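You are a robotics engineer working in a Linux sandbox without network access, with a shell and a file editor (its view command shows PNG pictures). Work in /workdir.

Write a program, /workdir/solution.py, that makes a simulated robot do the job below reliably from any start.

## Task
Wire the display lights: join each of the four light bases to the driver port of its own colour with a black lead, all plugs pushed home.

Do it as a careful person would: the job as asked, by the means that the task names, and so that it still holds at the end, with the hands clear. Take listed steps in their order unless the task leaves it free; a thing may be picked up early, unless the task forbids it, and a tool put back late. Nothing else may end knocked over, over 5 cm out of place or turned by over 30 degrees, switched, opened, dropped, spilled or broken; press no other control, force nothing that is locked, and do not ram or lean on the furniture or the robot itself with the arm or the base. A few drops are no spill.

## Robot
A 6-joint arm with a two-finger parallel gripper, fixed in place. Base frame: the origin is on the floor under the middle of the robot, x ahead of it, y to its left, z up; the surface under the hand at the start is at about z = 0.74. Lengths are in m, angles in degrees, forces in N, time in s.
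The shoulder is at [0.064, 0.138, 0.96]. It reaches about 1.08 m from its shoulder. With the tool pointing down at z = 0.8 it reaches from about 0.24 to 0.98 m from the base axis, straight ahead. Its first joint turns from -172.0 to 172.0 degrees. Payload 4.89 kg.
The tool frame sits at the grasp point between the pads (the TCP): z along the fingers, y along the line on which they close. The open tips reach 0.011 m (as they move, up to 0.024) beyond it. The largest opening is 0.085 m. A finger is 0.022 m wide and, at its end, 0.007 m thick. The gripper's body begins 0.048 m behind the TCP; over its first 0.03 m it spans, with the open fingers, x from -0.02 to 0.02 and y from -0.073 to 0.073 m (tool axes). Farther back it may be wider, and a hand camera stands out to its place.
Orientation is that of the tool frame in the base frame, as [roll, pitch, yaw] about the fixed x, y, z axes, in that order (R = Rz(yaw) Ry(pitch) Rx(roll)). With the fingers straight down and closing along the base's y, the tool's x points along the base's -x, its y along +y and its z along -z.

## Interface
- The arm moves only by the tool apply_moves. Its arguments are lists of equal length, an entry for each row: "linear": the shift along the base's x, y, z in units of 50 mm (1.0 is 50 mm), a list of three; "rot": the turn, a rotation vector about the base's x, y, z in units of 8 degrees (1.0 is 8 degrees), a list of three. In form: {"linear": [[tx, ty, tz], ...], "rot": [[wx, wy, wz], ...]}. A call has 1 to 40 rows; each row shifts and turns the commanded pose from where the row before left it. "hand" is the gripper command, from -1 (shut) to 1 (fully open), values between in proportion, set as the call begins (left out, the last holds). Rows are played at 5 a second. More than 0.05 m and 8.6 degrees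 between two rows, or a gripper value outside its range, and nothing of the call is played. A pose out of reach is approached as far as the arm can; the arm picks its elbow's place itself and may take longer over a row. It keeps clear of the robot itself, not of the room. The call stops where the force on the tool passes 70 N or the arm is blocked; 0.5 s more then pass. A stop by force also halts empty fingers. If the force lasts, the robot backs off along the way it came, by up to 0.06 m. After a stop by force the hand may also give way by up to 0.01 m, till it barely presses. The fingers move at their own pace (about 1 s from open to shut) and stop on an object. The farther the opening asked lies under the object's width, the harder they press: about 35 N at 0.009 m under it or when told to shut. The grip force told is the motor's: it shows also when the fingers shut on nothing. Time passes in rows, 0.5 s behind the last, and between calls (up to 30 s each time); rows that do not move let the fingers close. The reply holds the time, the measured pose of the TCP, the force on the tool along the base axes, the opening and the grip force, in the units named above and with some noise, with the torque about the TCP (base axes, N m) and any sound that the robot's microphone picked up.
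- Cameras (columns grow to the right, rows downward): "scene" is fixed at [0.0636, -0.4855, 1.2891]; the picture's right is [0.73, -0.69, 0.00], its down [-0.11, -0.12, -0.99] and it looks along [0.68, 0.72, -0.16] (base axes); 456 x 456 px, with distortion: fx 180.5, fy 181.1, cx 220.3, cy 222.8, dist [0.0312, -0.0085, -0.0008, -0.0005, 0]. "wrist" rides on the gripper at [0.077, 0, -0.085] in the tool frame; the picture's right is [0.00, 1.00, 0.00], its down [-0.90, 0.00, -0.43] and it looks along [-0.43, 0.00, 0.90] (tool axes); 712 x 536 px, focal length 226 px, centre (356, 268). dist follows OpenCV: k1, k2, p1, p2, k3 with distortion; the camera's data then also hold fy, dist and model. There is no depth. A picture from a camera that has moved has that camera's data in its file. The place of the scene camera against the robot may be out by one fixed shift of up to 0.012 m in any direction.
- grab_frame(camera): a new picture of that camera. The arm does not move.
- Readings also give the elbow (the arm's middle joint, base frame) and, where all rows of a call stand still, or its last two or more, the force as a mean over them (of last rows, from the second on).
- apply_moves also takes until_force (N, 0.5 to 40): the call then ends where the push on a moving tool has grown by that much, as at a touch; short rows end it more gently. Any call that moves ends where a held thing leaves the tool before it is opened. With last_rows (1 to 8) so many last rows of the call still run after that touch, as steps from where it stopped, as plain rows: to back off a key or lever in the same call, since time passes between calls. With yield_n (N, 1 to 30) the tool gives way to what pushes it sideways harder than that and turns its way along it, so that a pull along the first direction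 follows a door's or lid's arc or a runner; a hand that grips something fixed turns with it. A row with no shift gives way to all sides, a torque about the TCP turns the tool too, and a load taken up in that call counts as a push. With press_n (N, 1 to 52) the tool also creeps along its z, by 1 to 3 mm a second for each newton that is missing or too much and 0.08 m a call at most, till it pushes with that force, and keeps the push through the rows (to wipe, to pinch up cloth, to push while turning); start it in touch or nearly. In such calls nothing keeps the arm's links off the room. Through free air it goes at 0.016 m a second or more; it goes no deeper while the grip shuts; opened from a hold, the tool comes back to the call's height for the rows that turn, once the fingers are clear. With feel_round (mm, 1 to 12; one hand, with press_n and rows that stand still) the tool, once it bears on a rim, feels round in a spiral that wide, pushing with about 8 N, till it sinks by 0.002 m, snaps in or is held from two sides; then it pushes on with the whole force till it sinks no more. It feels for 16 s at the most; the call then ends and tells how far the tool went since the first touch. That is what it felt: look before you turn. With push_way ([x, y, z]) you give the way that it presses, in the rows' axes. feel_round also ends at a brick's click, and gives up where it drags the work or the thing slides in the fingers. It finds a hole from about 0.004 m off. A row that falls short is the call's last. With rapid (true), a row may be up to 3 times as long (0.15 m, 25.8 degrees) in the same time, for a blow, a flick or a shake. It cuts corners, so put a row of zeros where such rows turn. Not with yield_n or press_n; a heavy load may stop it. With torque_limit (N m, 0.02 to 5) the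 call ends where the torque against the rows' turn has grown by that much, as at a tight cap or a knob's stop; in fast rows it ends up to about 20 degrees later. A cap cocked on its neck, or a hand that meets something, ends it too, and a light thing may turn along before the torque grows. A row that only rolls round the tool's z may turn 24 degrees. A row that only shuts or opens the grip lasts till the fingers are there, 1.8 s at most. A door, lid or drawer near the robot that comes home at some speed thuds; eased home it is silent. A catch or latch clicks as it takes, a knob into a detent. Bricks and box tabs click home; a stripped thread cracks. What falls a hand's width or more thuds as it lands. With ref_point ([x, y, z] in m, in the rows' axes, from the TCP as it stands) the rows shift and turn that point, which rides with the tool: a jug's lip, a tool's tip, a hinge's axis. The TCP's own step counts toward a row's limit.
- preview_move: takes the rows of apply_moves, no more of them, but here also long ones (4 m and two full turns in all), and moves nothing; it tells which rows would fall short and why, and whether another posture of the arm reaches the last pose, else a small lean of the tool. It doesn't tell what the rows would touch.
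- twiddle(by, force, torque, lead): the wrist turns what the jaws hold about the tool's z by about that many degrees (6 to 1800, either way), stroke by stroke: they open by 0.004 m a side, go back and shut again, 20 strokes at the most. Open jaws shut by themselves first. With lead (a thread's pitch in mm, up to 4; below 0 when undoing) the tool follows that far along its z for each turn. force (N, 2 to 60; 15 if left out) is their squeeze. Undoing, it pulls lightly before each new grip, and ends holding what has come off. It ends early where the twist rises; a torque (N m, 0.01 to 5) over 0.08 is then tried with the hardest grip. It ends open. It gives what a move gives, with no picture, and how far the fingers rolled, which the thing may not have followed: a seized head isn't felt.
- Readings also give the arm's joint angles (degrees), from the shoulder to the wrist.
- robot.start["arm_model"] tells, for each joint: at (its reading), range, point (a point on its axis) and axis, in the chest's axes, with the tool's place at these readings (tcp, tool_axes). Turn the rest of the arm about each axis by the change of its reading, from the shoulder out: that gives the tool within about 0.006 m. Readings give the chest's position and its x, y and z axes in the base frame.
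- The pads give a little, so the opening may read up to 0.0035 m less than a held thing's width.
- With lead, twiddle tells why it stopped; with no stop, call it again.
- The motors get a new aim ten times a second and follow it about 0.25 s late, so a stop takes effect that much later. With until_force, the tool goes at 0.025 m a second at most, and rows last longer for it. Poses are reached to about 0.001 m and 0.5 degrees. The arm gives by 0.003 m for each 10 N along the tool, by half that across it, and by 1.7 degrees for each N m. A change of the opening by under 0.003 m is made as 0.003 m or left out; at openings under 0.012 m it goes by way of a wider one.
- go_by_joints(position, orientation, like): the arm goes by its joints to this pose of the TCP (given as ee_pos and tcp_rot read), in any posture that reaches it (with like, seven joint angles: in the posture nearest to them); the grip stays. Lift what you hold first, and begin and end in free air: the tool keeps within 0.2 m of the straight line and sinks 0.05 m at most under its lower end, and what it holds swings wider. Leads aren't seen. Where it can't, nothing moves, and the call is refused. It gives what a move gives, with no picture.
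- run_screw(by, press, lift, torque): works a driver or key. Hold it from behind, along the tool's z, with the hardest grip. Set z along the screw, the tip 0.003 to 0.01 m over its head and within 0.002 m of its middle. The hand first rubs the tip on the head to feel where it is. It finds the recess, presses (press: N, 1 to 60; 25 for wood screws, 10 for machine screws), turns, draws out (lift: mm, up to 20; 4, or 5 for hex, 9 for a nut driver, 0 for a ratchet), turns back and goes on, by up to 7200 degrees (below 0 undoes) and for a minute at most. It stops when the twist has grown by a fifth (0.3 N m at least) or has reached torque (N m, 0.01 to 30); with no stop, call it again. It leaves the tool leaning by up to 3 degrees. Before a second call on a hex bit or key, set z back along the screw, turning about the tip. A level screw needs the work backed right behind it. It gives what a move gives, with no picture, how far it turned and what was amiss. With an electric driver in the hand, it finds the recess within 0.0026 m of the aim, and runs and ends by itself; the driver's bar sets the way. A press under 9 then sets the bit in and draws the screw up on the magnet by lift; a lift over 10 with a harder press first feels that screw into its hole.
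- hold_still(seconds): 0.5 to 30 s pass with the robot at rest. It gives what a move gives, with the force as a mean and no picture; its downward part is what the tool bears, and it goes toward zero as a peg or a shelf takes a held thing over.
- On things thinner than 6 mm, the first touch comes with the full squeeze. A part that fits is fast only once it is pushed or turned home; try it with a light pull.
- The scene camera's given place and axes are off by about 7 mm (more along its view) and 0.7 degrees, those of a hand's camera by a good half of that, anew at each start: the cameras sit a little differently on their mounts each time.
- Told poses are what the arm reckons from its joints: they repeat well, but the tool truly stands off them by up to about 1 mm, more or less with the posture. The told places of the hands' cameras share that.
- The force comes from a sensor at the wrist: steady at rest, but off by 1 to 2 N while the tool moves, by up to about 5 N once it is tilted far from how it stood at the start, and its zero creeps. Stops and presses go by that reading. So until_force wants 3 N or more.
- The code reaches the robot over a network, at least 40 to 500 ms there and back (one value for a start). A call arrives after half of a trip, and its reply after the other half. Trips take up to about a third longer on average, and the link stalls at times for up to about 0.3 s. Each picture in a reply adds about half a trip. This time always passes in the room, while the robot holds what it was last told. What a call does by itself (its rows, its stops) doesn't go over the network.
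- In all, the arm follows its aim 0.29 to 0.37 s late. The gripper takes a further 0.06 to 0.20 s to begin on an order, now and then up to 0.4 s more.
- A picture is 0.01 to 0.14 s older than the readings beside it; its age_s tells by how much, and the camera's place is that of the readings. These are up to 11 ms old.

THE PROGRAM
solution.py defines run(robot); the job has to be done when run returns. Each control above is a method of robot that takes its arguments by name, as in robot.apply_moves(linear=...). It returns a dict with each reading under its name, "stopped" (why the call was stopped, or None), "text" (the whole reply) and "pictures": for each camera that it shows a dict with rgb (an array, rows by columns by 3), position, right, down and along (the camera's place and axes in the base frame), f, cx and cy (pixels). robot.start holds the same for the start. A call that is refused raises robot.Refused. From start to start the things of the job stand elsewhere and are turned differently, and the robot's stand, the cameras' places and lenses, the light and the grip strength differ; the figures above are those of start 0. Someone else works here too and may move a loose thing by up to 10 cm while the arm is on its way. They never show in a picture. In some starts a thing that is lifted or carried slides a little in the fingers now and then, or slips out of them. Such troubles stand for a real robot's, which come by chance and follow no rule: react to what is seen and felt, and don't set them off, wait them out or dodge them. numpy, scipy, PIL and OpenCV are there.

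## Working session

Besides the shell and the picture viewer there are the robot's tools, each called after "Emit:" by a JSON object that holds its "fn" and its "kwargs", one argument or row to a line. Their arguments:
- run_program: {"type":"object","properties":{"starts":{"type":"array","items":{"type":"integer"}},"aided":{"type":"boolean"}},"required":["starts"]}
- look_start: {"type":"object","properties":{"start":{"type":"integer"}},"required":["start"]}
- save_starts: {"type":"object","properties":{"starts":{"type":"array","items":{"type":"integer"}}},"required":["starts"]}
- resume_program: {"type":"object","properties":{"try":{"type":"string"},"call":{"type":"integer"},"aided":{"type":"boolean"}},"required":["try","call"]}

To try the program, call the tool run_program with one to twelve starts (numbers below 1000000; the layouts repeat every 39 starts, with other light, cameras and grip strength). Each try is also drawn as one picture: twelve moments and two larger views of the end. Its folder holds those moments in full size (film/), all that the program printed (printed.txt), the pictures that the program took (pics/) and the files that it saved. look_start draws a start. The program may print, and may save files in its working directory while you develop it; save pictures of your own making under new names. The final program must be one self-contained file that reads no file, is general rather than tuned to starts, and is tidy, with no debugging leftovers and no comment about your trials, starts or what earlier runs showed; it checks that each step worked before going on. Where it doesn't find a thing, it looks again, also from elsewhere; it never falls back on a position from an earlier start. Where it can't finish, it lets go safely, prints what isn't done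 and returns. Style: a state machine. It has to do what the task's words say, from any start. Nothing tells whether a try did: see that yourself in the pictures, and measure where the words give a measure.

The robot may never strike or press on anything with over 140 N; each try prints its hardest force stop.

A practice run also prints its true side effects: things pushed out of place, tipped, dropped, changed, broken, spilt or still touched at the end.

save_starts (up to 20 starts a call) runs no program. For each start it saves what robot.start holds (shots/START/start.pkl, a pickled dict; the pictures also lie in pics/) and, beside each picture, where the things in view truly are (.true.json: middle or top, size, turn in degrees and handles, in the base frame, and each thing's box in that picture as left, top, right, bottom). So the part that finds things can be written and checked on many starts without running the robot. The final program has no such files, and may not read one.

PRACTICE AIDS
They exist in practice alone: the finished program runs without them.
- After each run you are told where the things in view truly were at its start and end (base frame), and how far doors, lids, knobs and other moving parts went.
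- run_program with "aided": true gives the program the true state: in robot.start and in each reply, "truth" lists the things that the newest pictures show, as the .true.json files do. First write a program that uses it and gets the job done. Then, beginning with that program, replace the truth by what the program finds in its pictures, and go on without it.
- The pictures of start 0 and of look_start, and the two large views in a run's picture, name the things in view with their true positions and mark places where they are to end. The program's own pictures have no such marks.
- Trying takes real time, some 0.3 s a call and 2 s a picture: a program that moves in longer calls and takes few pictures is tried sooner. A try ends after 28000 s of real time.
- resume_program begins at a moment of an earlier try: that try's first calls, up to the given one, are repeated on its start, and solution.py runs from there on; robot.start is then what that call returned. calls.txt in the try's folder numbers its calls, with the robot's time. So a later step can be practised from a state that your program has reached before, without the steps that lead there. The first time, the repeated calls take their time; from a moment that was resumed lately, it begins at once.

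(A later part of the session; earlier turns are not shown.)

```bash
cd /workdir && ls src dev runs && wc -l src/*.py && cat src/a_head.py src/d_arm.py
```

```text
dev:
ba0.py
base.py
build.sh
cal.py
cam.py
dbg.py
env.py
kin.py
lib.py
m0.png
m10.png
m20.png
mont.py
rep.py
sh.sh
t1.py
t2.py
t3.py
tr.py
v.png
x0.py
x1.py

runs:
002_start1
004_start0
005_start0
006_start0
007_start11
007_start27
007_start3
007_start7
009_start27
009_start7
010_start27
011_start7
012_start7
013_start1
013_start14
013_start27
013_start3
013_start7
013_start9

src:
a_head.py
b_sockets.py
c_leads.py
d_arm.py
e_job.py
  122 src/a_head.py
  145 src/b_sockets.py
  268 src/c_leads.py
   99 src/d_arm.py
  461 src/e_job.py
 1095 total
"""Wire four light bases to the driver ports of their own colours with four black leads."""
import enum
import itertools

import cv2
import numpy as np
from scipy import ndimage
from scipy.optimize import least_squares, minimize
from scipy.spatial.transform import Rotation

UP = np.array([0.0, 0.0, 1.0])
NOMINAL_TABLE = 0.74

# Sizes of the parts (m).
DISC_RADIUS = 0.014
SOCKET_HEIGHT = 0.040
PLUG_RADIUS = 0.006
PLUG_HALF = 0.014          # half the length of a plug's body
PIN_LENGTH = 0.010
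BOOT_LENGTH = 0.010
CORD_RADIUS = 0.002
CORD_LENGTH = 0.372        # from boot to boot
BOX_HEIGHT = 0.070

# What the pictures must show.
DARK = 0.33                # how much darker than its surroundings a cord or plug is at least
CLEAR_SCORE = 0.30         # contrast along the outline of a plug that is beyond doubt
FAINT_SCORE = 0.12         # the least that is worth tracing
WORST_TRACE = 90.0         # cost of a traced cord from which on it is not believed
SURE_MARGIN = 8.0          # by how much a pairing must beat every other

# The robot (m, tool axes).
JOINTS = (0, 1, 3, 4, 5, 6)
FULL_OPENING = 0.085
PAD_HEEL = np.array([0.011, 0.0, 0.0232])      # the lowest corner of leaning, nearly shut fingers
CAMERA_PLACE = np.array([0.077, 0.0, -0.085])
CAMERA_AXIS = np.array([-0.428, 0.0, 0.904])
HAND_CORNERS = np.array([(x, side * y, z) for side in (-1, 1) for x, y, z in (
    (-0.011, 0.019, 0.023), (0.011, 0.019, 0.023), (-0.014, 0.030, -0.015), (0.014, 0.030, -0.015),
    (-0.020, 0.065, -0.048), (0.020, 0.065, -0.048), (0.095, 0.025, -0.070))])
GUARD = 6.0                # force (N) that ends a move which should meet nothing
LEANS = np.radians([20, 24, 28, 32])           # of the fingers on a plug: more lean reaches farther
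SAFE_HEIGHT = 0.115        # of the TCP over the table: clear of the boxes and the cords

# Where to look from (m, degrees).
SEARCH_POSES = ((0.60, 0.14, 0, 35), (0.55, -0.10, 0, 35), (0.55, 0.35, 0, 35), (0.45, 0.10, 0, 25),
                (0.70, 0.10, 0, 40), (0.50, 0.00, -30, 35), (0.50, 0.25, 30, 35))     # x, y, yaw, lean
CALIBRATION_VIEWS = ((0, 0.26, 0, 25), (-0.17, 0.22, 25, 30), (-0.15, 0.20, -20, 0), (0, 0.17, 0, 0),
                     (0.15, 0.20, 20, 0), (0.17, 0.22, -25, 30))                      # side, distance, turn, lean
SURVEY_VIEWS = ((0.02, -0.27, 0.28, -20), (0.16, -0.20, 0.33, -15), (0.06, -0.14, 0.36, 28), (0.02, 0.00, 0.28, -20),
                (0.06, 0.14, 0.36, 28), (0.16, 0.20, 0.33, -15), (0.02, 0.27, 0.28, -20))  # depth, side, distance, lean
CLOSE_VIEWS = ((0.03, -0.11, -5), (0.06, 0.0, -20), (0.03, 0.11, -5))                 # ahead, side, lean
MOST_VISITS = 40           # to any one state


def unit(v):
    v = np.asarray(v, float)
    return v / np.maximum(np.linalg.norm(v, axis=-1, keepdims=True), 1e-12)


def heading(yaw):
    """Level unit vector at this angle (radians) from the base's x."""
    return np.array([np.cos(yaw), np.sin(yaw), 0.0])


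def wrap(angle):
    return (angle + np.pi) % (2 * np.pi) - np.pi


def yaw_of(axes):
    """The heading across which the fingers close."""
    return float(np.arctan2(-axes[0, 1], axes[1, 1]))


def tool_axes(yaw, lean=0.0):
    """Fingers down and closing across the heading, their tips leaning ahead by `lean` (radians)."""
    return Rotation.from_euler("ZY", [yaw, -lean]).as_matrix() @ np.diag([-1.0, 1.0, -1.0])


# ---------------------------------------------------------------------------------------------
# Camera
# ---------------------------------------------------------------------------------------------
class View:
    """A picture of the hand camera; `mount` is the shift and turn that correct its told place."""

    def __init__(self, picture, mount):
        self.rgb = np.asarray(picture["rgb"], np.float32)
        self.focal = float(picture["f"])
        self.middle = np.array([picture["cx"], picture["cy"]], float) - 0.5
        told = np.column_stack([picture["right"], picture["down"], picture["along"]])
        self.told_axes = Rotation.from_matrix(told).as_matrix()
        self.told_place = np.asarray(picture["position"], float)
        self.set_mount(mount)

    def set_mount(self, mount):
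        self.place = self.told_place + self.told_axes @ mount[:3]
        self.axes = self.told_axes @ Rotation.from_rotvec(mount[3:]).as_matrix()

    def project(self, points):
        local = (np.asarray(points) - self.place) @ self.axes
        return self.middle + self.focal * local[..., :2] / np.maximum(local[..., 2:], 1e-3)

    def rays(self, pixels):
        flat = (np.asarray(pixels, float) - self.middle) / self.focal
        return np.concatenate([flat, np.ones_like(flat[..., :1])], -1) @ self.axes.T

    def on_plane(self, pixels, point, normal):
        rays = self.rays(pixels)
        return self.place + rays * (((point - self.place) @ normal) / (rays @ normal))[..., None]

    def at_height(self, pixels, z):
        return self.on_plane(pixels, z * UP, UP)

    def pixel_size(self, point):
        return float((point - self.place) @ self.axes[:, 2]) / self.focal

    def sample(self, points, image=None):
        """The picture's values at a 2-D array of points in space."""
        pixels = self.project(points).astype(np.float32)
        return cv2.remap(self.rgb if image is None else image, pixels[..., 0], pixels[..., 1],
                         cv2.INTER_LINEAR, borderMode=cv2.BORDER_CONSTANT, borderValue=0)


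# ---------------------------------------------------------------------------------------------
# Arm
# ---------------------------------------------------------------------------------------------
class Arm:
    """Moves the tool to absolute poses and keeps the latest readings."""

    def __init__(self, robot):
        self.robot = robot
        self.mount = np.zeros(6)
        self.table = NOMINAL_TABLE
        self.read(robot.start)
        self.aim, self.aim_axes = self.place, self.axes
        self.model = robot.start["arm_model"]
        self.chest = np.array(robot.start["chest position"], float)

    def joint_pose(self, angles):
        place, axes = np.array(self.model["tcp"], float), np.array(self.model["tool_axes"], float).T
        for joint, angle in reversed(list(zip(JOINTS, angles))):
            turn = unit(self.model["axis"][joint]) * np.radians(angle - self.model["at"][joint])
            turn, pivot = Rotation.from_rotvec(turn).as_matrix(), np.array(self.model["point"][joint])
            place, axes = pivot + turn @ (place - pivot), turn @ axes
        return place + self.chest, axes

    def reaches(self, place, axes):
        """Whether the arm gets to this pose with its elbow still a little bent."""
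        def misfit(angles):
            at, turned = self.joint_pose(angles)
            return np.concatenate([at - place, 0.2 * (turned - axes).ravel()])

        low, high = np.array([self.model["range"][joint] for joint in JOINTS], float).T
        low, high = low + [2, 2, 20, 2, 2, 2], high - 2
        swing = np.degrees(np.arctan2(place[1], place[0])) - 8
        roll = swing - np.degrees(yaw_of(axes))
        first = np.clip([swing, 45, 70, 130, 90, roll], low + 1, high - 1)
        return least_squares(misfit, first, bounds=(low, high), ftol=1e-4, max_nfev=40).cost < 1e-6

    def read(self, reply):
        self.reply = reply
        self.place = np.array(reply["ee_pos"], float)
        self.axes = Rotation.from_euler("xyz", reply["tcp_rot"], degrees=True).as_matrix()
        self.force = np.array(reply.get("mean force", reply["wrist_force"]), float)
        self.opening = float(reply["gripper_width"])

    def move(self, *poses, step=0.04, rest=2, opening=None, **options):
        """Go through (place, axes) poses in straight lines; None keeps a part. False if stopped."""
        linear, rot = [], []
        place, axes = self.aim, self.aim_axes
        for next_place, next_axes in poses:
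            next_place = place if next_place is None else np.asarray(next_place, float)
            next_axes = axes if next_axes is None else next_axes
            shift = next_place - place
            turn = Rotation.from_matrix(next_axes @ axes.T).as_rotvec(degrees=True)
            rows = max(1, int(np.ceil(max(np.linalg.norm(shift) / step, np.linalg.norm(turn) / 7))))
            linear += [(shift / rows / 0.05).tolist()] * rows
            rot += [(turn / rows / 8).tolist()] * rows
            place, axes = next_place, next_axes
        linear += [[0.0] * 3] * rest
        rot += [[0.0] * 3] * rest
        if opening is not None:
            options["hand"] = float(np.clip(2 * opening / FULL_OPENING - 1, -1, 1))
        for first in range(0, len(linear), 40):
            self.read(self.robot.apply_moves(linear=linear[first:first + 40], rot=rot[first:first + 40], **options))
            if self.reply["stopped"]:
                self.aim, self.aim_axes = self.place, self.axes
                return False
        self.aim, self.aim_axes = place, axes
        return True

    def trim(self, tolerance):
        """Take out what the tool still stands off its aim."""
        place, axes = self.aim, self.aim_axes
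        for _ in range(3):
            turn = Rotation.from_matrix(axes @ self.axes.T).magnitude()
            if np.linalg.norm(place - self.place) < tolerance and turn < 15 * tolerance:
                break
            self.aim, self.aim_axes = self.place, self.axes
            self.move((place, axes))

    def heard_snap(self):
        return "snap" in self.reply["text"]

    def grip(self, opening):
        self.move(rest=5, opening=opening)

    def look(self):
        return View(self.robot.grab_frame(camera="wrist")["pictures"]["wrist"], self.mount)

    def look_at(self, target, distance, yaw=0.0, lean=0.0):
        """A picture centred on `target`, with the tool leaning more where the reach demands it."""
        for more in np.radians(np.arange(0, 61, 7.5)):
            axes = tool_axes(yaw, lean + more)
            place = target - axes @ (CAMERA_PLACE + distance * CAMERA_AXIS)
            place[2] = max(place[2], self.table + SAFE_HEIGHT)
            if self.reaches(place, axes):
                break
        self.move((place, axes), opening=FULL_OPENING)
        return self.look()
```

```bash
cd /workdir && cat src/e_job.py
```

```text
# ---------------------------------------------------------------------------------------------
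# Planning
# ---------------------------------------------------------------------------------------------
def grasp_pose(heel, yaw, lean):
    """The pose of the tool that has the heel of its fingers at this place."""
    axes = tool_axes(yaw, lean)
    return heel - axes @ PAD_HEEL, axes


def plug_grasp(plug, lean):
    """The pose in which the fingers hold a plug by the rear of its body."""
    return grasp_pose(plug.place - 0.012 * heading(plug.yaw) - PLUG_RADIUS * UP, plug.yaw, lean)


def clear_of_boxes(row, place, axes):
    """Whether the hand can come to this pose along its own axis without meeting the boxes."""
    corners = np.vstack([place + HAND_CORNERS @ axes.T - back * axes[:, 2] for back in (0, 0.025, 0.05)])
    return bool(np.all((row.depth(corners) > 0.005) | (corners[:, 2] > row.table + BOX_HEIGHT + 0.01)))


def in_frame(points, place, yaw, lean, table):
    """Points as lengths along a leaning approach to `place`, distances to its side, and heights."""
    height = points[:, 2] - table
    along = (points - place) @ heading(yaw)
    return along + height * np.tan(lean), along, np.abs((points - place) @ heading(yaw + np.pi / 2)), height


def socket_gap(hull, row, socket):
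    """How far the plug in a socket is seen to be from home, or None if the socket is empty."""
    place = row.places[socket]
    body = place - np.linspace(0.012, 0.034, 8)[:, None] * row.inward
    if max(hull.at(body - droop * UP).mean() for droop in (0, 0.004)) < 0.4:
        return None
    plug = fit_plug(hull, Plug(place - (PLUG_HALF + 0.002) * row.inward, row.yaw))
    return max((place - plug.place) @ row.inward - PLUG_HALF, place[2] - plug.place[2] - 0.001)


def crowding(points, plug, table):
    """How many points lie where the fingers come down beside a plug, or where it is to be lifted."""
    slanted, along, side, height = in_frame(points, plug.place, plug.yaw, LEANS[1], table)
    fingers = (along < 0.016) & (slanted > -0.019) & (side < 0.021) & (slanted < 0.03)
    over = (along > -0.02) & (along < 0.03) & (side < 0.013) & (height > 0.009)
    return int(np.sum(fingers | over))


def beside_plug(points, plug, table):
    """The points that are neither this plug nor its shadow."""
    _, _, side, height = in_frame(points, plug.place, plug.yaw, 0.0, table)
    return points[(side > np.where(height < 0.005, 0.012, 0.009)) | (height > 0.021)]


def obstacles(leads, lead, plug, skip=30):
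    """Points on all leads, without the first stretch from this plug."""
    return np.vstack([lead.line_from(plug)[skip:]]
                     + [other.line_from(other.ends[0]) for other in leads if other is not lead])


def choose_lead(row, leads, pairs):
    """The lead and the two sockets to do next, so that as few cords as possible lie on plugs when their turn comes."""
    arches = {pair: row.arch(pair) for pair in pairs}
    ends = {lead: sorted(lead.ends, key=lambda plug: plug.place @ row.across) for lead in leads}
    travel = {(lead, pair): sum(np.sum((plug.place - row.places[k]) ** 2) for plug, k in zip(ends[lead], pair))
              for lead in leads for pair in pairs}
    hangs_on = {(pair, lead): sum(np.exp(-(np.linalg.norm(arches[pair] - plug.place[:2], axis=1).min() / 0.035) ** 4)
                                  for plug in lead.ends) for lead in leads for pair in pairs}
    lies_on = {(upper, lead): sum(crowding(upper.line_from(upper.ends[0]), plug, row.table) > 0 for plug in lead.ends)
               for upper, lead in itertools.permutations(leads, 2)}

    def trouble(steps):
        return (sum(6 * travel[step] for step in steps) + 0.3 * (steps[0][0].margin < SURE_MARGIN)
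                + sum(hangs_on[pair, later] + lies_on[later, sooner]
                      for (sooner, pair), (later, _) in itertools.combinations(steps, 2)))

    count = min(len(leads), len(pairs))
    lead, pair = min((list(zip(order, colours)) for order in itertools.permutations(leads, count)
                      for colours in itertools.permutations(pairs, count)), key=trouble)[0]
    return lead, list(zip(ends[lead], pair))


def pinch_spots(row, leads, lead, plug):
    """Places to pinch a plug's cord, as (index along it, yaw): clear, low and near the plug first."""
    cord, spots = plug.cord, []
    for index in range(4, min(len(cord) - 8, 62)):
        along = cord[index + 3] - cord[index - 3]
        yaw = row.yaw + wrap(2 * (np.arctan2(along[1], along[0]) - row.yaw)) / 2
        others = obstacles(leads, lead, plug, skip=index + 24)
        _, ahead, side, _ = in_frame(others, cord[index], yaw, 0.0, row.table)
        room = np.maximum(np.abs(ahead) - 0.017, side - 0.02).min()
        spots.append((-min(room, 0.004) + 3 * max(cord[index, 2] - row.table - 0.006, 0) + 0.0001 * index, index, yaw))
    return [spot[1:] for spot in sorted(spots)]


def tow_shifts(row, leads, lead, plug, index):
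    """Ways to move the pinched point `index` of a cord, each with where the plug will lie: the best first.

    Close behind the plug the cord is stiff enough to carry it sideways; farther off it only pulls."""
    cord, anchor = plug.cord, lead.other(plug)
    lengths = np.cumsum(np.linalg.norm(np.diff(cord, axis=0, prepend=cord[:1]), axis=1))
    stiff = np.clip(1 - (lengths[index] - 0.04) / 0.06, 0, 1)
    away = unit((cord[index] - plug.place) * [1, 1, 0])
    others = obstacles(leads, lead, plug, skip=index + 40)[:, :2]
    options = []
    for distance, turn in itertools.product(np.arange(0.04, 0.17, 0.015), np.radians(np.arange(0, 360, 15))):
        shift = distance * heading(turn)
        goal = cord[index] + shift
        moved = Plug(plug.place + stiff * shift + (1 - stiff) * max(shift @ away, 0) * away, plug.yaw)
        room = min(np.linalg.norm(others - point[:2], axis=1).min() for point in (moved.place, moved.tail))
        taut = anchor.socket is not None and np.linalg.norm(goal - anchor.tail) > 0.9 * (lengths[-1] - lengths[index])
        if (not taut and 0.05 < row.depth(goal) < 0.34 and row.depth(moved.place) > 0.05
                and abs((goal - row.middle) @ row.across) < 0.42):
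            worth = min(room, 0.045) - 0.1 * distance + 0.008 * heading(turn) @ away
            options.append((worth - 0.03 * alike(moved, plug), shift, moved))
    return [option[1:] for option in sorted(options, key=lambda option: -option[0])]


# ---------------------------------------------------------------------------------------------
# The job
# ---------------------------------------------------------------------------------------------
State = enum.Enum("State", "FIND_SOCKETS CALIBRATE SURVEY PLAN INSPECT TOW PICK CARRY INSERT FEEL RELEASE "
                           "REGRIP UNPLUG LAY_DOWN FINISH END")


class Wiring:
    """The state machine: each state is the method of its name, and returns the next state."""

    def __init__(self, robot):
        self.arm = Arm(robot)
        self.visits = dict.fromkeys(State, 0)
        self.discs = self.row = None
        self.leads = []
        self.tried = set()         # sockets at which a plug has been pushed
        self.home = []             # sockets whose plug went home, in that order
        self.stuck = []            # sockets with a plug that is not home
        self.partner = None        # of the plug last put in: its lead's other plug, and how sure that was
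        self.awkward = []          # plugs that could not be taken where they lay
        self.tows = 0              # since the last pick
        self.lead = self.plug = self.socket = None
        self.lean = self.hold = self.resting = None

    def run(self):
        state = State.FIND_SOCKETS
        while state is not State.END:
            self.visits[state] += 1
            if self.visits[state] > MOST_VISITS:
                state = State.FINISH
            state = getattr(self, state.name.lower())()

    # -- Finding things ------------------------------------------------------------------------
    def find_sockets(self):
        """Look along the table until all eight coloured discs are in one picture."""
        arm = self.arm
        x, y, yaw, lean = SEARCH_POSES[(self.visits[State.FIND_SOCKETS] - 1) % len(SEARCH_POSES)]
        arm.move(([x, y, NOMINAL_TABLE + 0.26], tool_axes(np.radians(yaw), np.radians(lean))), opening=FULL_OPENING)
        view = arm.look()
        discs = find_discs(view, heading(0), NOMINAL_TABLE + SOCKET_HEIGHT)
        if 0 < len(discs) < 8:
            view = arm.look_at(np.mean([disc["place"] for disc in discs], axis=0), 0.32, 0.0, np.radians(30))
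            discs = find_discs(view, heading(0), NOMINAL_TABLE + SOCKET_HEIGHT)
        if len(discs) != 8:
            return State.FIND_SOCKETS
        self.discs = view, sorted(discs, key=lambda disc: disc["place"][1])
        return State.CALIBRATE

    def calibrate(self):
        """See the discs from several sides, and solve for their places and the camera's mount together."""
        arm = self.arm
        view, discs = self.discs
        places = np.array([disc["place"] for disc in discs])
        colours = [[disc["colour"]] for disc in discs]
        row = Row(places, [disc["colour"] for disc in discs])
        views, sightings = [view], [(view, k, view.project(place)) for k, place in enumerate(places)]
        for side, distance, turn, lean in CALIBRATION_VIEWS:
            view = arm.look_at(row.spot(0, side, 0.06), distance, row.yaw + np.radians(turn), np.radians(lean))
            views.append(view)
            for k, place in enumerate(places):
                disc = measure_disc(view, place, row.inward)
                if disc:
                    sightings.append((view, k, view.project(disc["place"])))
                    colours[k].append(disc["colour"])
            arm.mount, places, error = adjust_bundle(views, sightings, places, arm.mount)
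        if error > 0.6 or min(map(len, colours)) < 3:
            return State.FIND_SOCKETS
        self.row = Row(places, [np.median(seen, axis=0) for seen in colours])
        arm.table = self.row.table
        return State.SURVEY

    def survey(self):
        """See the whole table, from other places each time: which sockets are filled, how the leads lie."""
        arm, row = self.arm, self.row
        count = self.visits[State.SURVEY]
        shift, turn = 0.03 * np.sin(2.4 * count), np.radians(8) * np.cos(1.7 * count)
        way = 1 if (arm.place - row.middle) @ row.across < 0 else -1
        views = [arm.look_at(row.spot(depth, way * side + shift), distance, row.yaw + turn, np.radians(lean))
                 for depth, side, distance, lean in SURVEY_VIEWS]
        corners = np.array([row.spot(depth, side) for depth in (0, 0.46) for side in (-0.55, 0.55)])
        hull = Hull(views, corners.min(0), corners.max(0), row.table)
        gaps = {k: gap for k in self.tried if (gap := socket_gap(hull, row, k)) is not None}
        self.home = [k for k in self.home if k in gaps and gaps[k] < 0.0025]
        self.stuck = [k for k in gaps if k not in self.home]
        seated = [Plug(row.places[k] - PLUG_HALF * row.inward, row.yaw, score=1.0, socket=k) for k in gaps]

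        def loose_at(points):
            return (row.depth(points) > 0.004) & np.all(
                [np.linalg.norm(points - plug.place, axis=-1) > 0.018 for plug in seated], axis=0)

        self.leads = find_leads(hull, seated + (find_plugs(hull, loose_at) if len(seated) < 8 else []), row.mate)
        return State.PLAN

    def plan(self):
        """Choose the next plug and its socket: faults are mended first, then a lead that is begun is finished."""
        row = self.row
        wrong = [k for lead in self.leads for k in lead.sockets
                 if row.mate[k] in self.home and row.mate[k] not in lead.sockets and k in self.home]
        if self.stuck or wrong:
            self.socket = self.stuck[0] if self.stuck else max(wrong, key=self.home.index)
            return State.REGRIP
        if len(self.home) == len(row.places):
            return State.FINISH
        begun = [lead for lead in self.leads if len(lead.loose) == 1]
        fresh = [lead for lead in self.leads if len(lead.loose) == 2]
        pairs = [pair for pair in row.pairs if not set(pair) & set(self.home)]
        if begun:
            self.lead = max(begun, key=lambda lead: lead.margin)
            self.plug, self.socket = self.lead.loose[0], row.mate[self.lead.sockets[0]]
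            if self.sureness() < SURE_MARGIN and self.tows < 2:
                return State.TOW
        elif fresh and pairs:
            self.lead, steps = choose_lead(row, fresh, pairs)
            self.plug, self.socket = min(steps, key=lambda step: np.linalg.norm(
                self.lead.other(step[0]).place - row.places[step[1]]))
        else:
            return State.SURVEY
        return State.INSPECT

    def sureness(self):
        """How sure it is that the chosen plug belongs to the begun lead, by this look and the one before it was begun."""
        before, margin = self.partner
        agrees = np.linalg.norm(before.place - self.plug.place) < 0.02
        return self.lead.margin + (margin if agrees else -min(margin, SURE_MARGIN))

    def inspect(self):
        """Look at the plug closely: is it still there, and can the fingers take it where it lies?"""
        arm, row, plug = self.arm, self.row, self.plug
        self.lean = self.lean_for(plug)
        patient = self.tows < 3
        if self.lean is None or patient and (any(alike(plug, other) for other in self.awkward)
                                             or crowding(obstacles(self.leads, self.lead, plug), plug, row.table)):
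            return State.TOW
        views = [arm.look_at(plug.place + side * row.across + ahead * row.inward, 0.2, row.yaw, np.radians(lean))
                 for ahead, side, lean in CLOSE_VIEWS]
        place, axes = plug_grasp(plug, self.lean)
        arm.move((place - 0.1 * axes[:, 2], axes))
        views.append(arm.look())
        hull = Hull(views, plug.place - 0.08, plug.place + 0.08, row.table)
        seen, reversed_ = (fit_plug(hull, Plug(plug.place, plug.yaw + turn)) for turn in (0, np.pi))
        if seen.score < max(2 * FAINT_SCORE, reversed_.score) or not alike(seen, plug):
            self.awkward.append(plug)
            return State.SURVEY
        self.crowd = crowd = crowding(beside_plug(hull.points(DARK), seen, row.table), seen, row.table)
        if patient and (crowd > 100 or seen.place[2] - row.table > PLUG_RADIUS + 0.0025):
            return State.TOW
        self.plug = Plug(np.append(seen.place[:2], row.table + PLUG_RADIUS), seen.yaw)
        self.partner = self.lead.other(plug), self.lead.margin
        return State.PICK

    def lean_for(self, plug):
        """The least lean with which the hand gets to this plug and to the socket, or None."""
        row = self.row
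        seated = Plug(row.places[self.socket] - 0.008 * row.inward, row.yaw)
        for lean in LEANS:
            place, axes = plug_grasp(plug, lean)
            if (clear_of_boxes(row, place, axes) and self.arm.reaches(*plug_grasp(seated, lean))
                    and all(self.arm.reaches(place + offset, axes) for offset in (0, 0.065 * UP, -0.1 * axes[:, 2]))):
                return lean
        return None

    # -- Handling ------------------------------------------------------------------------------
    def come_down(self, place, axes, opening):
        """Bring the open fingers exactly over a grasp and most of the way down. False if they meet something."""
        arm = self.arm
        arm.move((place - 0.1 * axes[:, 2], axes), opening=opening, rest=4)
        if not arm.move((place - 0.018 * axes[:, 2], axes), step=0.01, until_force=GUARD):
            return False
        arm.trim(0.0008)
        return arm.move((place - 0.005 * axes[:, 2], axes), step=0.004, rest=0, until_force=GUARD)

    def take(self, place, axes, opening):
        """Come down to a grasp, feel for the table and shut just over it. False if something is in the way."""
        arm = self.arm
        if not self.come_down(place, axes, opening):
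            return False
        arm.move((place + 0.004 * axes[:, 2], axes), step=0.0007, rest=0, until_force=4)
        if (arm.place + arm.axes @ PAD_HEEL)[2] > self.row.table + 0.0028:
            return False
        arm.move((arm.place + 0.0012 * UP, axes))
        arm.grip(0.0)
        return True

    def holds_plug(self):
        return abs(self.arm.opening - 2 * PLUG_RADIUS + 0.0005) < 0.0015

    def withdraw(self, opening=0.022):
        """Let go and lift the hand out; where a cord holds it back, slip out to one side."""
        arm, row = self.arm, self.row
        arm.grip(opening)
        for back, aside, force in ((0, 0, GUARD), (0.03, 0, GUARD), (0.02, 0.03, GUARD), (0.02, -0.06, GUARD),
                                   (0.02, 0.03, 15), (0, 0, 25)):
            if back:
                arm.move((arm.place - back * row.inward + aside * row.across, None), until_force=force)
            rise = row.table + SAFE_HEIGHT + 0.01 - arm.place[2]
            if rise < 0.01 or arm.move((arm.place + rise * UP, None), step=0.01, until_force=force):
                return

    def tow(self):
        """Pinch the cord of a plug that cannot be taken where it lies, and draw the plug to open ground."""
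        arm, row, plug = self.arm, self.row, self.plug
        spots = pinch_spots(row, self.leads, self.lead, plug)[2 * self.tows:]
        self.tows += 1
        poses = ((index, grasp_pose(np.append(plug.cord[index, :2], row.table) - heel * heading(yaw), yaw, lean))
                 for index, yaw in spots for heel, lean in ((0.011, 0.0), (0.006, 0.17), (0.003, 0.35), (0.002, 0.5)))
        index, pose = next(((index, pose) for index, pose in poses
                            if clear_of_boxes(row, *pose) and arm.reaches(*pose)), (None, None))
        if pose is None:
            return State.SURVEY
        place, axes = pose
        shifts = [(shift, moved) for shift, moved in tow_shifts(row, self.leads, self.lead, plug, index)[:60]
                  if clear_of_boxes(row, place + shift, axes) and arm.reaches(place + shift, axes)]
        if not shifts:
            return State.SURVEY
        shift = next((shift for shift, moved in shifts if self.lean_for(moved) is not None), shifts[0][0])
        self.note = "index %d shift %s" % (index, shift)
        if self.take(place, axes, opening=0.014) and 0.0008 < arm.opening < 0.006:
            lifted = arm.aim + 0.005 * UP
            arm.move((lifted, None), (lifted + shift, None), step=0.01, until_force=GUARD)
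        self.withdraw(0.014)
        return State.SURVEY

    def pick(self):
        """Take the plug by its body, and note where it sits in the hand."""
        arm, plug = self.arm, self.plug
        self.tows = 0
        if not (self.take(*plug_grasp(plug, self.lean), opening=0.019) and self.holds_plug()):
            self.awkward.append(plug)
            self.withdraw()
            return State.SURVEY
        self.hold = arm.axes.T @ (plug.place - arm.place) * [1, 0, 1]
        self.resting = plug
        return State.CARRY

    def carry(self):
        """Lift the plug over the cords and bring it in line with its socket, the pin just short of the face."""
        arm, row = self.arm, self.row
        axes = tool_axes(row.yaw, self.lean)
        ready = row.places[self.socket] - (PLUG_HALF + PIN_LENGTH + 0.004) * row.inward - axes @ self.hold
        back = ready - 0.008 * row.inward
        lifted = arm.aim + 0.065 * UP
        turning = lifted - max(0.1 - row.depth(lifted), 0) * abs(np.sin(self.plug.yaw - row.yaw)) * row.inward
        arrived = arm.move((lifted, None), (turning, axes), (back + 0.03 * UP, axes), (back, axes), (ready, axes),
                           step=0.008, until_force=GUARD)
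        if arrived:
            arm.trim(0.0004)
        if not self.holds_plug():
            self.withdraw()
            return State.SURVEY
        if not arrived:
            self.awkward.append(self.plug)
            return State.LAY_DOWN
        return State.INSERT

    def gap(self):
        """How far the held plug still is from home, if it has not slid in the fingers."""
        arm = self.arm
        return (self.row.places[self.socket] - arm.place - arm.axes @ self.hold) @ self.row.inward - PLUG_HALF

    def insert(self):
        """Push the plug straight in until it snaps home; a pin that makes no headway is felt into the hole."""
        arm, row = self.arm, self.row
        self.tried.add(self.socket)
        axes = arm.aim_axes
        arm.move((arm.aim + (self.gap() + 0.004) * row.inward, axes), step=0.001, rest=0, until_force=16)
        self.first = self.gap()
        if not arm.heard_snap():
            if self.gap() > PIN_LENGTH - 0.0025:
                return State.FEEL
            arm.move((arm.place + (self.gap() + 0.009) * row.inward, axes), step=0.001, rest=0, until_force=35)
        return State.RELEASE if arm.heard_snap() else State.UNPLUG

    def feel(self):
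        """Feel round the face for the hole, and push home."""
        arm = self.arm
        arm.move(rest=3, press_n=28, feel_round=6, push_way=self.row.inward.tolist())
        arm.aim, arm.aim_axes = arm.place, arm.axes
        return State.RELEASE if arm.heard_snap() else State.UNPLUG

    def release(self):
        """Ease off, and leave the plug in its socket."""
        arm, row = self.arm, self.row
        arm.move((arm.place - 0.001 * row.inward, tool_axes(row.yaw, self.lean)))
        self.home.append(self.socket)
        self.withdraw()
        return State.SURVEY

    def regrip(self):
        """Take hold of a plug that sits loosely in a socket, or in a wrong one."""
        arm, row = self.arm, self.row
        plug = Plug(row.places[self.socket] - (PLUG_HALF + 0.003) * row.inward - 0.003 * UP, row.yaw)
        self.lean = next((lean for lean in LEANS if arm.reaches(*plug_grasp(plug, lean))), LEANS[-1])
        place, axes = plug_grasp(plug, self.lean)
        if self.come_down(place, axes, opening=0.019) and arm.move((place, axes), step=0.002, until_force=GUARD):
            arm.grip(0.0)
        if not self.holds_plug():
            self.withdraw()
            return State.SURVEY
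        self.hold = arm.axes.T @ (plug.place - arm.place) * [1, 0, 1]
        lines = np.vstack([lead.line_from(lead.ends[0]) for lead in self.leads] + [row.places])
        self.resting = Plug(max((row.spot(depth, (plug.place - row.middle) @ row.across + side, PLUG_RADIUS)
                                 for depth in (0.07, 0.1, 0.13) for side in (0, -0.03, 0.03)),
                                key=lambda spot: np.linalg.norm((lines - spot)[:, :2], axis=1).min()), row.yaw)
        return State.UNPLUG

    def unplug(self):
        """Draw the held plug back out; one that stays in against a firm pull is home."""
        arm, row = self.arm, self.row
        self.home = [k for k in self.home if k != self.socket]
        axes = tool_axes(row.yaw, self.lean)
        arm.move((arm.place - 0.001 * row.inward, axes))
        came_out = arm.move((arm.aim - 0.028 * row.inward, axes), step=0.002, until_force=40)
        if came_out and self.holds_plug():
            return State.LAY_DOWN
        self.home.append(self.socket)
        self.withdraw()
        return State.SURVEY

    def lay_down(self):
        """Lay the held plug on the table, where there was room for it."""
        arm = self.arm
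        axes = tool_axes(self.resting.yaw, self.lean)
        place = self.resting.place - axes @ self.hold
        over = place + 0.065 * UP
        arm.move((np.append(arm.place[:2], over[2]), None), (over, None), (over, axes), step=0.008, until_force=GUARD)
        arm.move((np.append(arm.place[:2], place[2] + 0.001), None), step=0.005, until_force=4)
        self.withdraw()
        return State.SURVEY

    def finish(self):
        """Take the hand away, and tell what is not done."""
        arm, row = self.arm, self.row
        arm.move((arm.place * [0.85, 0.85, 0] + (arm.table + 0.25) * UP, None))
        if row is None:
            print("Not done: the eight sockets were not found.")
        elif len(self.home) < len(row.places):
            print(f"Not done: only {len(self.home)} of the {len(row.places)} plugs are home.")
        else:
            print("All four leads are plugged in.")
        return State.END


def run(robot):
    Wiring(robot).run()
```

```bash
cd /workdir && cat src/c_leads.py
```

```text
# ---------------------------------------------------------------------------------------------
# Leads
# ---------------------------------------------------------------------------------------------
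def gripper_mask(view):
    """Pixels that the open gripper covers."""
    half = [(0, 138), (62, 138), (66, 20), (100, 20), (150, 72), (185, 88), (240, 92), (400, 225), (400, 400), (0, 400)]
    outline = np.array(half + [(-u, v) for u, v in reversed(half)], float)
    shift = view.project(view.told_place + 0.1 * view.told_axes @ [0, 0.3, 1]) - view.middle - [0, 0.3 * view.focal]
    mask = np.zeros(view.rgb.shape[:2], np.uint8)
    cv2.fillPoly(mask, [np.int32(view.middle + shift + outline * view.focal / 226)], 1)
    return mask > 0


def darkness(view):
    """How much darker each pixel is than its surroundings, from 0 to 1."""
    light = cv2.GaussianBlur(view.rgb[..., 0] * 0.6 + view.rgb[..., 1] * 0.4, (0, 0), 0.6)
    small = cv2.resize(light, None, fx=0.5, fy=0.5, interpolation=cv2.INTER_AREA)
    ground = cv2.morphologyEx(cv2.medianBlur(small, 5), cv2.MORPH_CLOSE,
                              cv2.getStructuringElement(cv2.MORPH_ELLIPSE, (23, 23)))
    ground = cv2.resize(cv2.GaussianBlur(ground, (0, 0), 2), light.shape[::-1])
    return np.clip(1 - light / np.maximum(ground, 1), 0, 1).astype(np.float32)


class Hull:
    """The space over the table in which every view sees something dark: the cords and plugs."""

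    CELL = 0.001
    LAYER = 0.002
    LAYERS = 40

    def __init__(self, views, low, high, table):
        self.views, self.low, self.table = views, np.array(low[:2], float), table
        self.images = [darkness(view) for view in views]
        self.masks = [np.float32(~gripper_mask(view)) for view in views]
        rows, columns = (int(n) for n in np.ceil((np.array(high[:2]) - self.low) / self.CELL))
        self.dark = np.full((self.LAYERS, rows, columns), 255, np.uint8)
        self.seen = np.zeros(self.dark.shape, np.uint8)
        for view, image, mask in zip(views, self.images, self.masks):
            both = np.uint8(255 * np.dstack([image, mask]))
            lens = np.array([[view.focal, 0, view.middle[0]], [0, view.focal, view.middle[1]], [0, 0, 1]])
            for k in range(self.LAYERS):
                corner = np.append(self.low, self.height(k)) - view.place
                warp = lens @ view.axes.T @ np.column_stack([[0, self.CELL, 0], [self.CELL, 0, 0], corner])
                layer = cv2.warpPerspective(both, warp, (columns, rows), flags=cv2.INTER_LINEAR | cv2.WARP_INVERSE_MAP)
                known = layer[..., 1] == 255
                np.minimum(self.dark[k], layer[..., 0], out=self.dark[k], where=known)
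                self.seen[k] += known
        self.dark[self.seen == 0] = 0
        self.dark[4:][self.seen[4:] < 2] = 0

    def height(self, layer):
        return self.table + (layer + 1) * self.LAYER

    def at(self, points):
        """Darkness (0 to 1) at points in space."""
        cells = (points[..., :2] - self.low) / self.CELL
        layer = np.clip((points[..., 2] - self.table) / self.LAYER - 1, 0, self.LAYERS - 1)
        return ndimage.map_coordinates(self.dark, [layer, cells[..., 0], cells[..., 1]], order=1,
                                       output=np.float32) / 255

    def points(self, threshold):
        """The places of all cells darker than this."""
        layer, row, column = np.nonzero(self.dark > 255 * threshold)
        return np.column_stack([self.low[0] + row * self.CELL, self.low[1] + column * self.CELL, self.height(layer)])


class Plug:
    """A plug: the middle of its body, the way its pin points, and its socket if it sits in one."""

    def __init__(self, place, yaw, pitch=0.0, score=0.0, socket=None):
        self.place, self.yaw, self.pitch = np.array(place, float), float(wrap(yaw)), float(pitch)
        self.score, self.socket = score, socket
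        self.axis = heading(self.yaw) * np.cos(pitch) + UP * np.sin(pitch)
        self.tail = self.place - (PLUG_HALF + BOOT_LENGTH) * self.axis
        self.cord = None


def outline_contrast(hull, plug, blur):
    """Contrast across the outline that this plug would have in the views: sides, front, shoulders."""
    lengths = np.linspace(-0.8, 0.8, 5)[:, None] * PLUG_HALF
    widths = np.linspace(-0.7, 0.7, 4)[:, None] * PLUG_RADIUS
    found = []
    for view, image, mask in zip(hull.views, hull.images, hull.masks):
        sight = unit(plug.place - view.place)
        side = unit(np.cross(plug.axis, sight))
        ahead = np.cross(sight, side)
        bulge = np.sqrt(PLUG_RADIUS ** 2 - widths ** 2) * abs(plug.axis @ sight)
        line = plug.place + lengths * plug.axis
        rear = plug.place - PLUG_HALF * plug.axis - 0.5 * PLUG_RADIUS * abs(plug.axis @ sight) * ahead
        edge = np.vstack([line + PLUG_RADIUS * side, line - PLUG_RADIUS * side,
                          plug.place + PLUG_HALF * plug.axis + widths * side + bulge * ahead,
                          rear + 0.85 * PLUG_RADIUS * side, rear - 0.85 * PLUG_RADIUS * side])
        outward = np.array([side] * 5 + [-side] * 5 + [ahead] * 4 + [-ahead] * 2)
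        step = outward * max(blur, 1.2 * view.pixel_size(plug.place))
        pixels = view.project(np.array([edge - step, edge + step]))[..., ::-1].transpose(2, 0, 1)
        if ndimage.map_coordinates(mask, pixels, order=0).min() > 0:
            inside, outside = ndimage.map_coordinates(image, pixels, order=1)
            found.append((inside - outside, view.pixel_size(plug.place) ** -1))
    if not found:
        return np.zeros(16)
    return np.average([contrast for contrast, _ in found], axis=0, weights=[weight for _, weight in found])


def fit_plug(hull, plug):
    """Move a plug onto its outline in all views, down to how high and how level it lies."""
    units = np.array([0.001, 0.001, 0.001, 0.07, 0.07])
    best = np.array([*plug.place, plug.yaw, plug.pitch]) / units

    def misfit(x, blur):
        x = x * units
        lifted = x[2] - hull.table - PLUG_RADIUS
        return 2 * abs(lifted) + 0.02 * abs(x[4]) - outline_contrast(hull, Plug(x[:3], x[3], x[4]), blur).mean()

    for blur, reach in ((0.0025, 1.5), (0.001, 0.6)):
        simplex = best + reach * np.vstack([np.zeros(5), np.eye(5)])
        best = minimize(misfit, best, args=(blur,), method="Nelder-Mead",
                        options=dict(initial_simplex=simplex, xatol=0.1, fatol=0.001, maxfev=120)).x
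    x = best * units
    plug = Plug(x[:3], x[3], x[4])
    contrast = outline_contrast(hull, plug, 0.002)
    boot = hull.at(plug.place - (PLUG_HALF + np.array([[0.003], [0.006], [0.009]])) * plug.axis).mean()
    plug.score = float(min(contrast[:10].mean(), contrast[10:14].mean() + 0.05, boot - 0.1))
    return plug


def find_plugs(hull, allowed):
    """What may be loose plugs in the hull, the clearest first; `allowed` says which places may hold one."""
    body = np.array([(a, b) for a in (-10, -5, 0, 5, 10) for b in (-3.5, 0, 3.5)]) / 1000
    beside = np.array([(a, b) for a in (-10, 0, 10) for b in (-10, 10)]) / 1000
    front = np.array([(a, b) for a in (18, 21) for b in (-3.5, 0, 3.5)]) / 1000
    boot = np.array([(-17, 0), (-20, 0), (-23, 0)]) / 1000
    guesses = []
    for layer in (2, 4, 7, 11, 15):
        thick = cv2.erode(hull.dark[layer], cv2.getStructuringElement(cv2.MORPH_ELLIPSE, (7, 7)))
        cells = np.argwhere(thick[::2, ::2] > 255 * 0.24) * 2
        places = np.column_stack([hull.low + cells * hull.CELL, np.full(len(cells), hull.height(layer))])
        places = places[allowed(places)]
        for yaw in np.radians(np.arange(0, 360, 10)) if len(places) else ():
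            frame = np.array([heading(yaw), heading(yaw + np.pi / 2)])
            inner, outer, ahead, behind = (np.minimum(hull.at(places[:, None] + part @ frame) / 0.45, 1)
                                           for part in (body, beside, front, boot))
            score = (np.sort(inner, axis=1)[:, :8].mean(1) - 0.4 * outer.mean(1) - 0.4 * ahead.mean(1)
                     - 0.5 * (1 - behind.mean(1)) - 0.008 * layer)
            guesses += [(score[k], places[k], yaw) for k in np.nonzero(score > 0.15)[0]]
    plugs, tried = [], []
    for _, place, yaw in sorted(guesses, key=lambda guess: -guess[0]):
        guess = Plug(place, yaw)
        if len(tried) == 40 or any(alike(guess, other) for other in tried) or any(
                other.score > CLEAR_SCORE and overlap(guess, other) for other in plugs):
            continue
        tried.append(guess)
        plug = fit_plug(hull, guess)
        if plug.score > FAINT_SCORE and allowed(plug.place):
            plugs.append(plug)
    kept = []
    for plug in sorted(plugs, key=lambda plug: -plug.score):
        if not any(alike(plug, other) or other.score > CLEAR_SCORE and overlap(plug, other) for other in kept):
            kept.append(plug)
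    return kept[:12]


def alike(a, b):
    return np.linalg.norm(a.place - b.place) < 0.012 and abs(wrap(a.yaw - b.yaw)) < 0.6


def overlap(a, b):
    """Whether two plugs would take up the same room, seen from above."""
    lengths = np.linspace(-PLUG_HALF, PLUG_HALF, 7)[:, None]
    gaps = (a.place + lengths * a.axis)[:, None, :2] - (b.place + lengths * b.axis)[None, :, :2]
    return np.linalg.norm(gaps, axis=2).min() < 0.007


def trace_cord(hull, start, ends):
    """Follow the cord out of plug `start`: for each plug in `ends`, the cost and line of the best way there."""
    stride = 0.004
    turns, climbs = (grid.ravel() for grid in np.meshgrid(np.radians([0, -4, 4, -10, 10, -18, 18, -32, 32]),
                                                          [0, -0.001, 0.001, -0.0028, 0.0028]))
    effort = 15 * turns ** 2 + 25 * np.abs(climbs)
    places = start.tail + np.array([[0.0], [-0.001], [0.001]]) * heading(start.yaw + np.pi / 2)
    yaws, costs = np.full(3, start.yaw + np.pi), np.zeros(3)
    history, arrivals = [(places, None)], [(np.inf, 0, 0)] * len(ends)
    for count in range(1, int(1.08 * CORD_LENGTH / stride)):
        parents = np.repeat(np.arange(len(yaws)), len(turns))
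        yaws = (yaws[:, None] + turns).ravel()
        rise = np.tile(climbs, len(costs))
        run = np.sqrt(stride ** 2 - rise ** 2)
        places = places[parents] + np.column_stack([run * np.cos(yaws), run * np.sin(yaws), rise])
        places[:, 2] = np.maximum(places[:, 2], hull.table + CORD_RADIUS)
        missing = 2 * np.clip(1 - hull.at(places) / 0.5, 0, 1) ** 2
        costs = (costs[:, None] + effort).ravel() + missing
        keep = thin_out(places, yaws, costs + 12 * missing)
        places, yaws, costs = places[keep], yaws[keep], costs[keep]
        history.append((places, parents[keep]))
        for k, end in enumerate(ends):
            total = (costs + ((places - end.tail) ** 2).sum(1) / 0.004 ** 2 + 3 * wrap(yaws - end.yaw) ** 2
                     + ((count * stride - CORD_LENGTH) / 0.006) ** 2)
            arrivals[k] = min(arrivals[k], (float(total.min()), count, int(total.argmin())))
    ways = []
    for cost, count, index in arrivals:
        line = []
        for places, parents in history[count::-1]:
            line.append(places[index])
            index = 0 if parents is None else parents[index]
        ways.append((cost, np.array(line[::-1])))
    return ways


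def thin_out(places, yaws, costs):
    """Indices of the cheapest few of many partial ways, spread over different places and headings."""
    order = np.argsort(costs)
    order = order[costs[order] < costs[order[0]] + 45]
    for size, most in (([0.001, 0.001, 0.002, 0.1], 1), ([0.008, 0.008, 0.012, 0.8], 8)):
        cells = np.floor(np.column_stack([places[order], wrap(yaws[order])]) / size).astype(np.int64)
        keys = cells @ np.array([1, 1 << 14, 1 << 28, 1 << 42])
        ranked = np.argsort(keys, kind="stable")
        rank = np.arange(len(keys)) - np.searchsorted(keys[ranked], keys[ranked])
        order = order[np.sort(ranked[rank < most])]
    return order[:500]



class Lead:
    """Two plugs on one cord; `cost` tells how badly the pictures fit, `margin` how much worse any other reading."""

    def __init__(self, ends, cost):
        self.ends, self.cost, self.margin = ends, cost, 0.0
        self.loose = [plug for plug in ends if plug.socket is None]
        self.sockets = [plug.socket for plug in ends if plug.socket is not None]

    def line_from(self, plug):
        """The whole lead as points about 4 mm apart, from this plug's pin to the other's."""
        lengths = np.arange(PLUG_HALF + PIN_LENGTH, -PLUG_HALF - BOOT_LENGTH, -0.004)[:, None]
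        other = self.other(plug)
        return np.vstack([plug.place + lengths * plug.axis, plug.cord, other.place + lengths[::-1] * other.axis])

    def other(self, plug):
        return self.ends[self.ends[0] is plug]


def find_leads(hull, plugs, mate):
    """Pair the plugs into at most four leads, in the way that explains the cords best.

    Plugs in two sockets of one colour were put there as one lead, which counts in their favour."""
    ways = [trace_cord(hull, plug, plugs) for plug in plugs]
    options = []
    for a, b in itertools.combinations(range(len(plugs)), 2):
        low, high = sorted([ways[a][b][0], ways[b][a][0]])
        cost = low + 0.3 * min(high - low, 20) + sum(80 * max(CLEAR_SCORE - plugs[k].score, 0) for k in (a, b))
        if plugs[a].socket is not None and mate[plugs[a].socket] == plugs[b].socket:
            cost -= 30
        if cost < WORST_TRACE and not overlap(plugs[a], plugs[b]):
            options.append((cost, a, b))
    options = sorted(options)[:24]
    clash = [[a is b or overlap(a, b) and min(a.score, b.score) < CLEAR_SCORE for b in plugs] for a in plugs]
    readings = [(sum(WORST_TRACE - cost for cost, _, _ in chosen), chosen)
                for count in range(5) for chosen in itertools.combinations(options, count)
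                if not any(clash[a][b] for one, two in itertools.combinations(chosen, 2)
                           for a in one[1:] for b in two[1:])]
    best, chosen = max(readings)
    leads = []
    for option in chosen:
        cost, a, b = option
        line = ways[a][b][1] if ways[a][b][0] < ways[b][a][0] else ways[b][a][1][::-1]
        plugs[a].cord, plugs[b].cord = line, line[::-1]
        leads.append(Lead((plugs[a], plugs[b]), cost))
        leads[-1].margin = best - max(worth for worth, others in readings if option not in others)
    return leads
```

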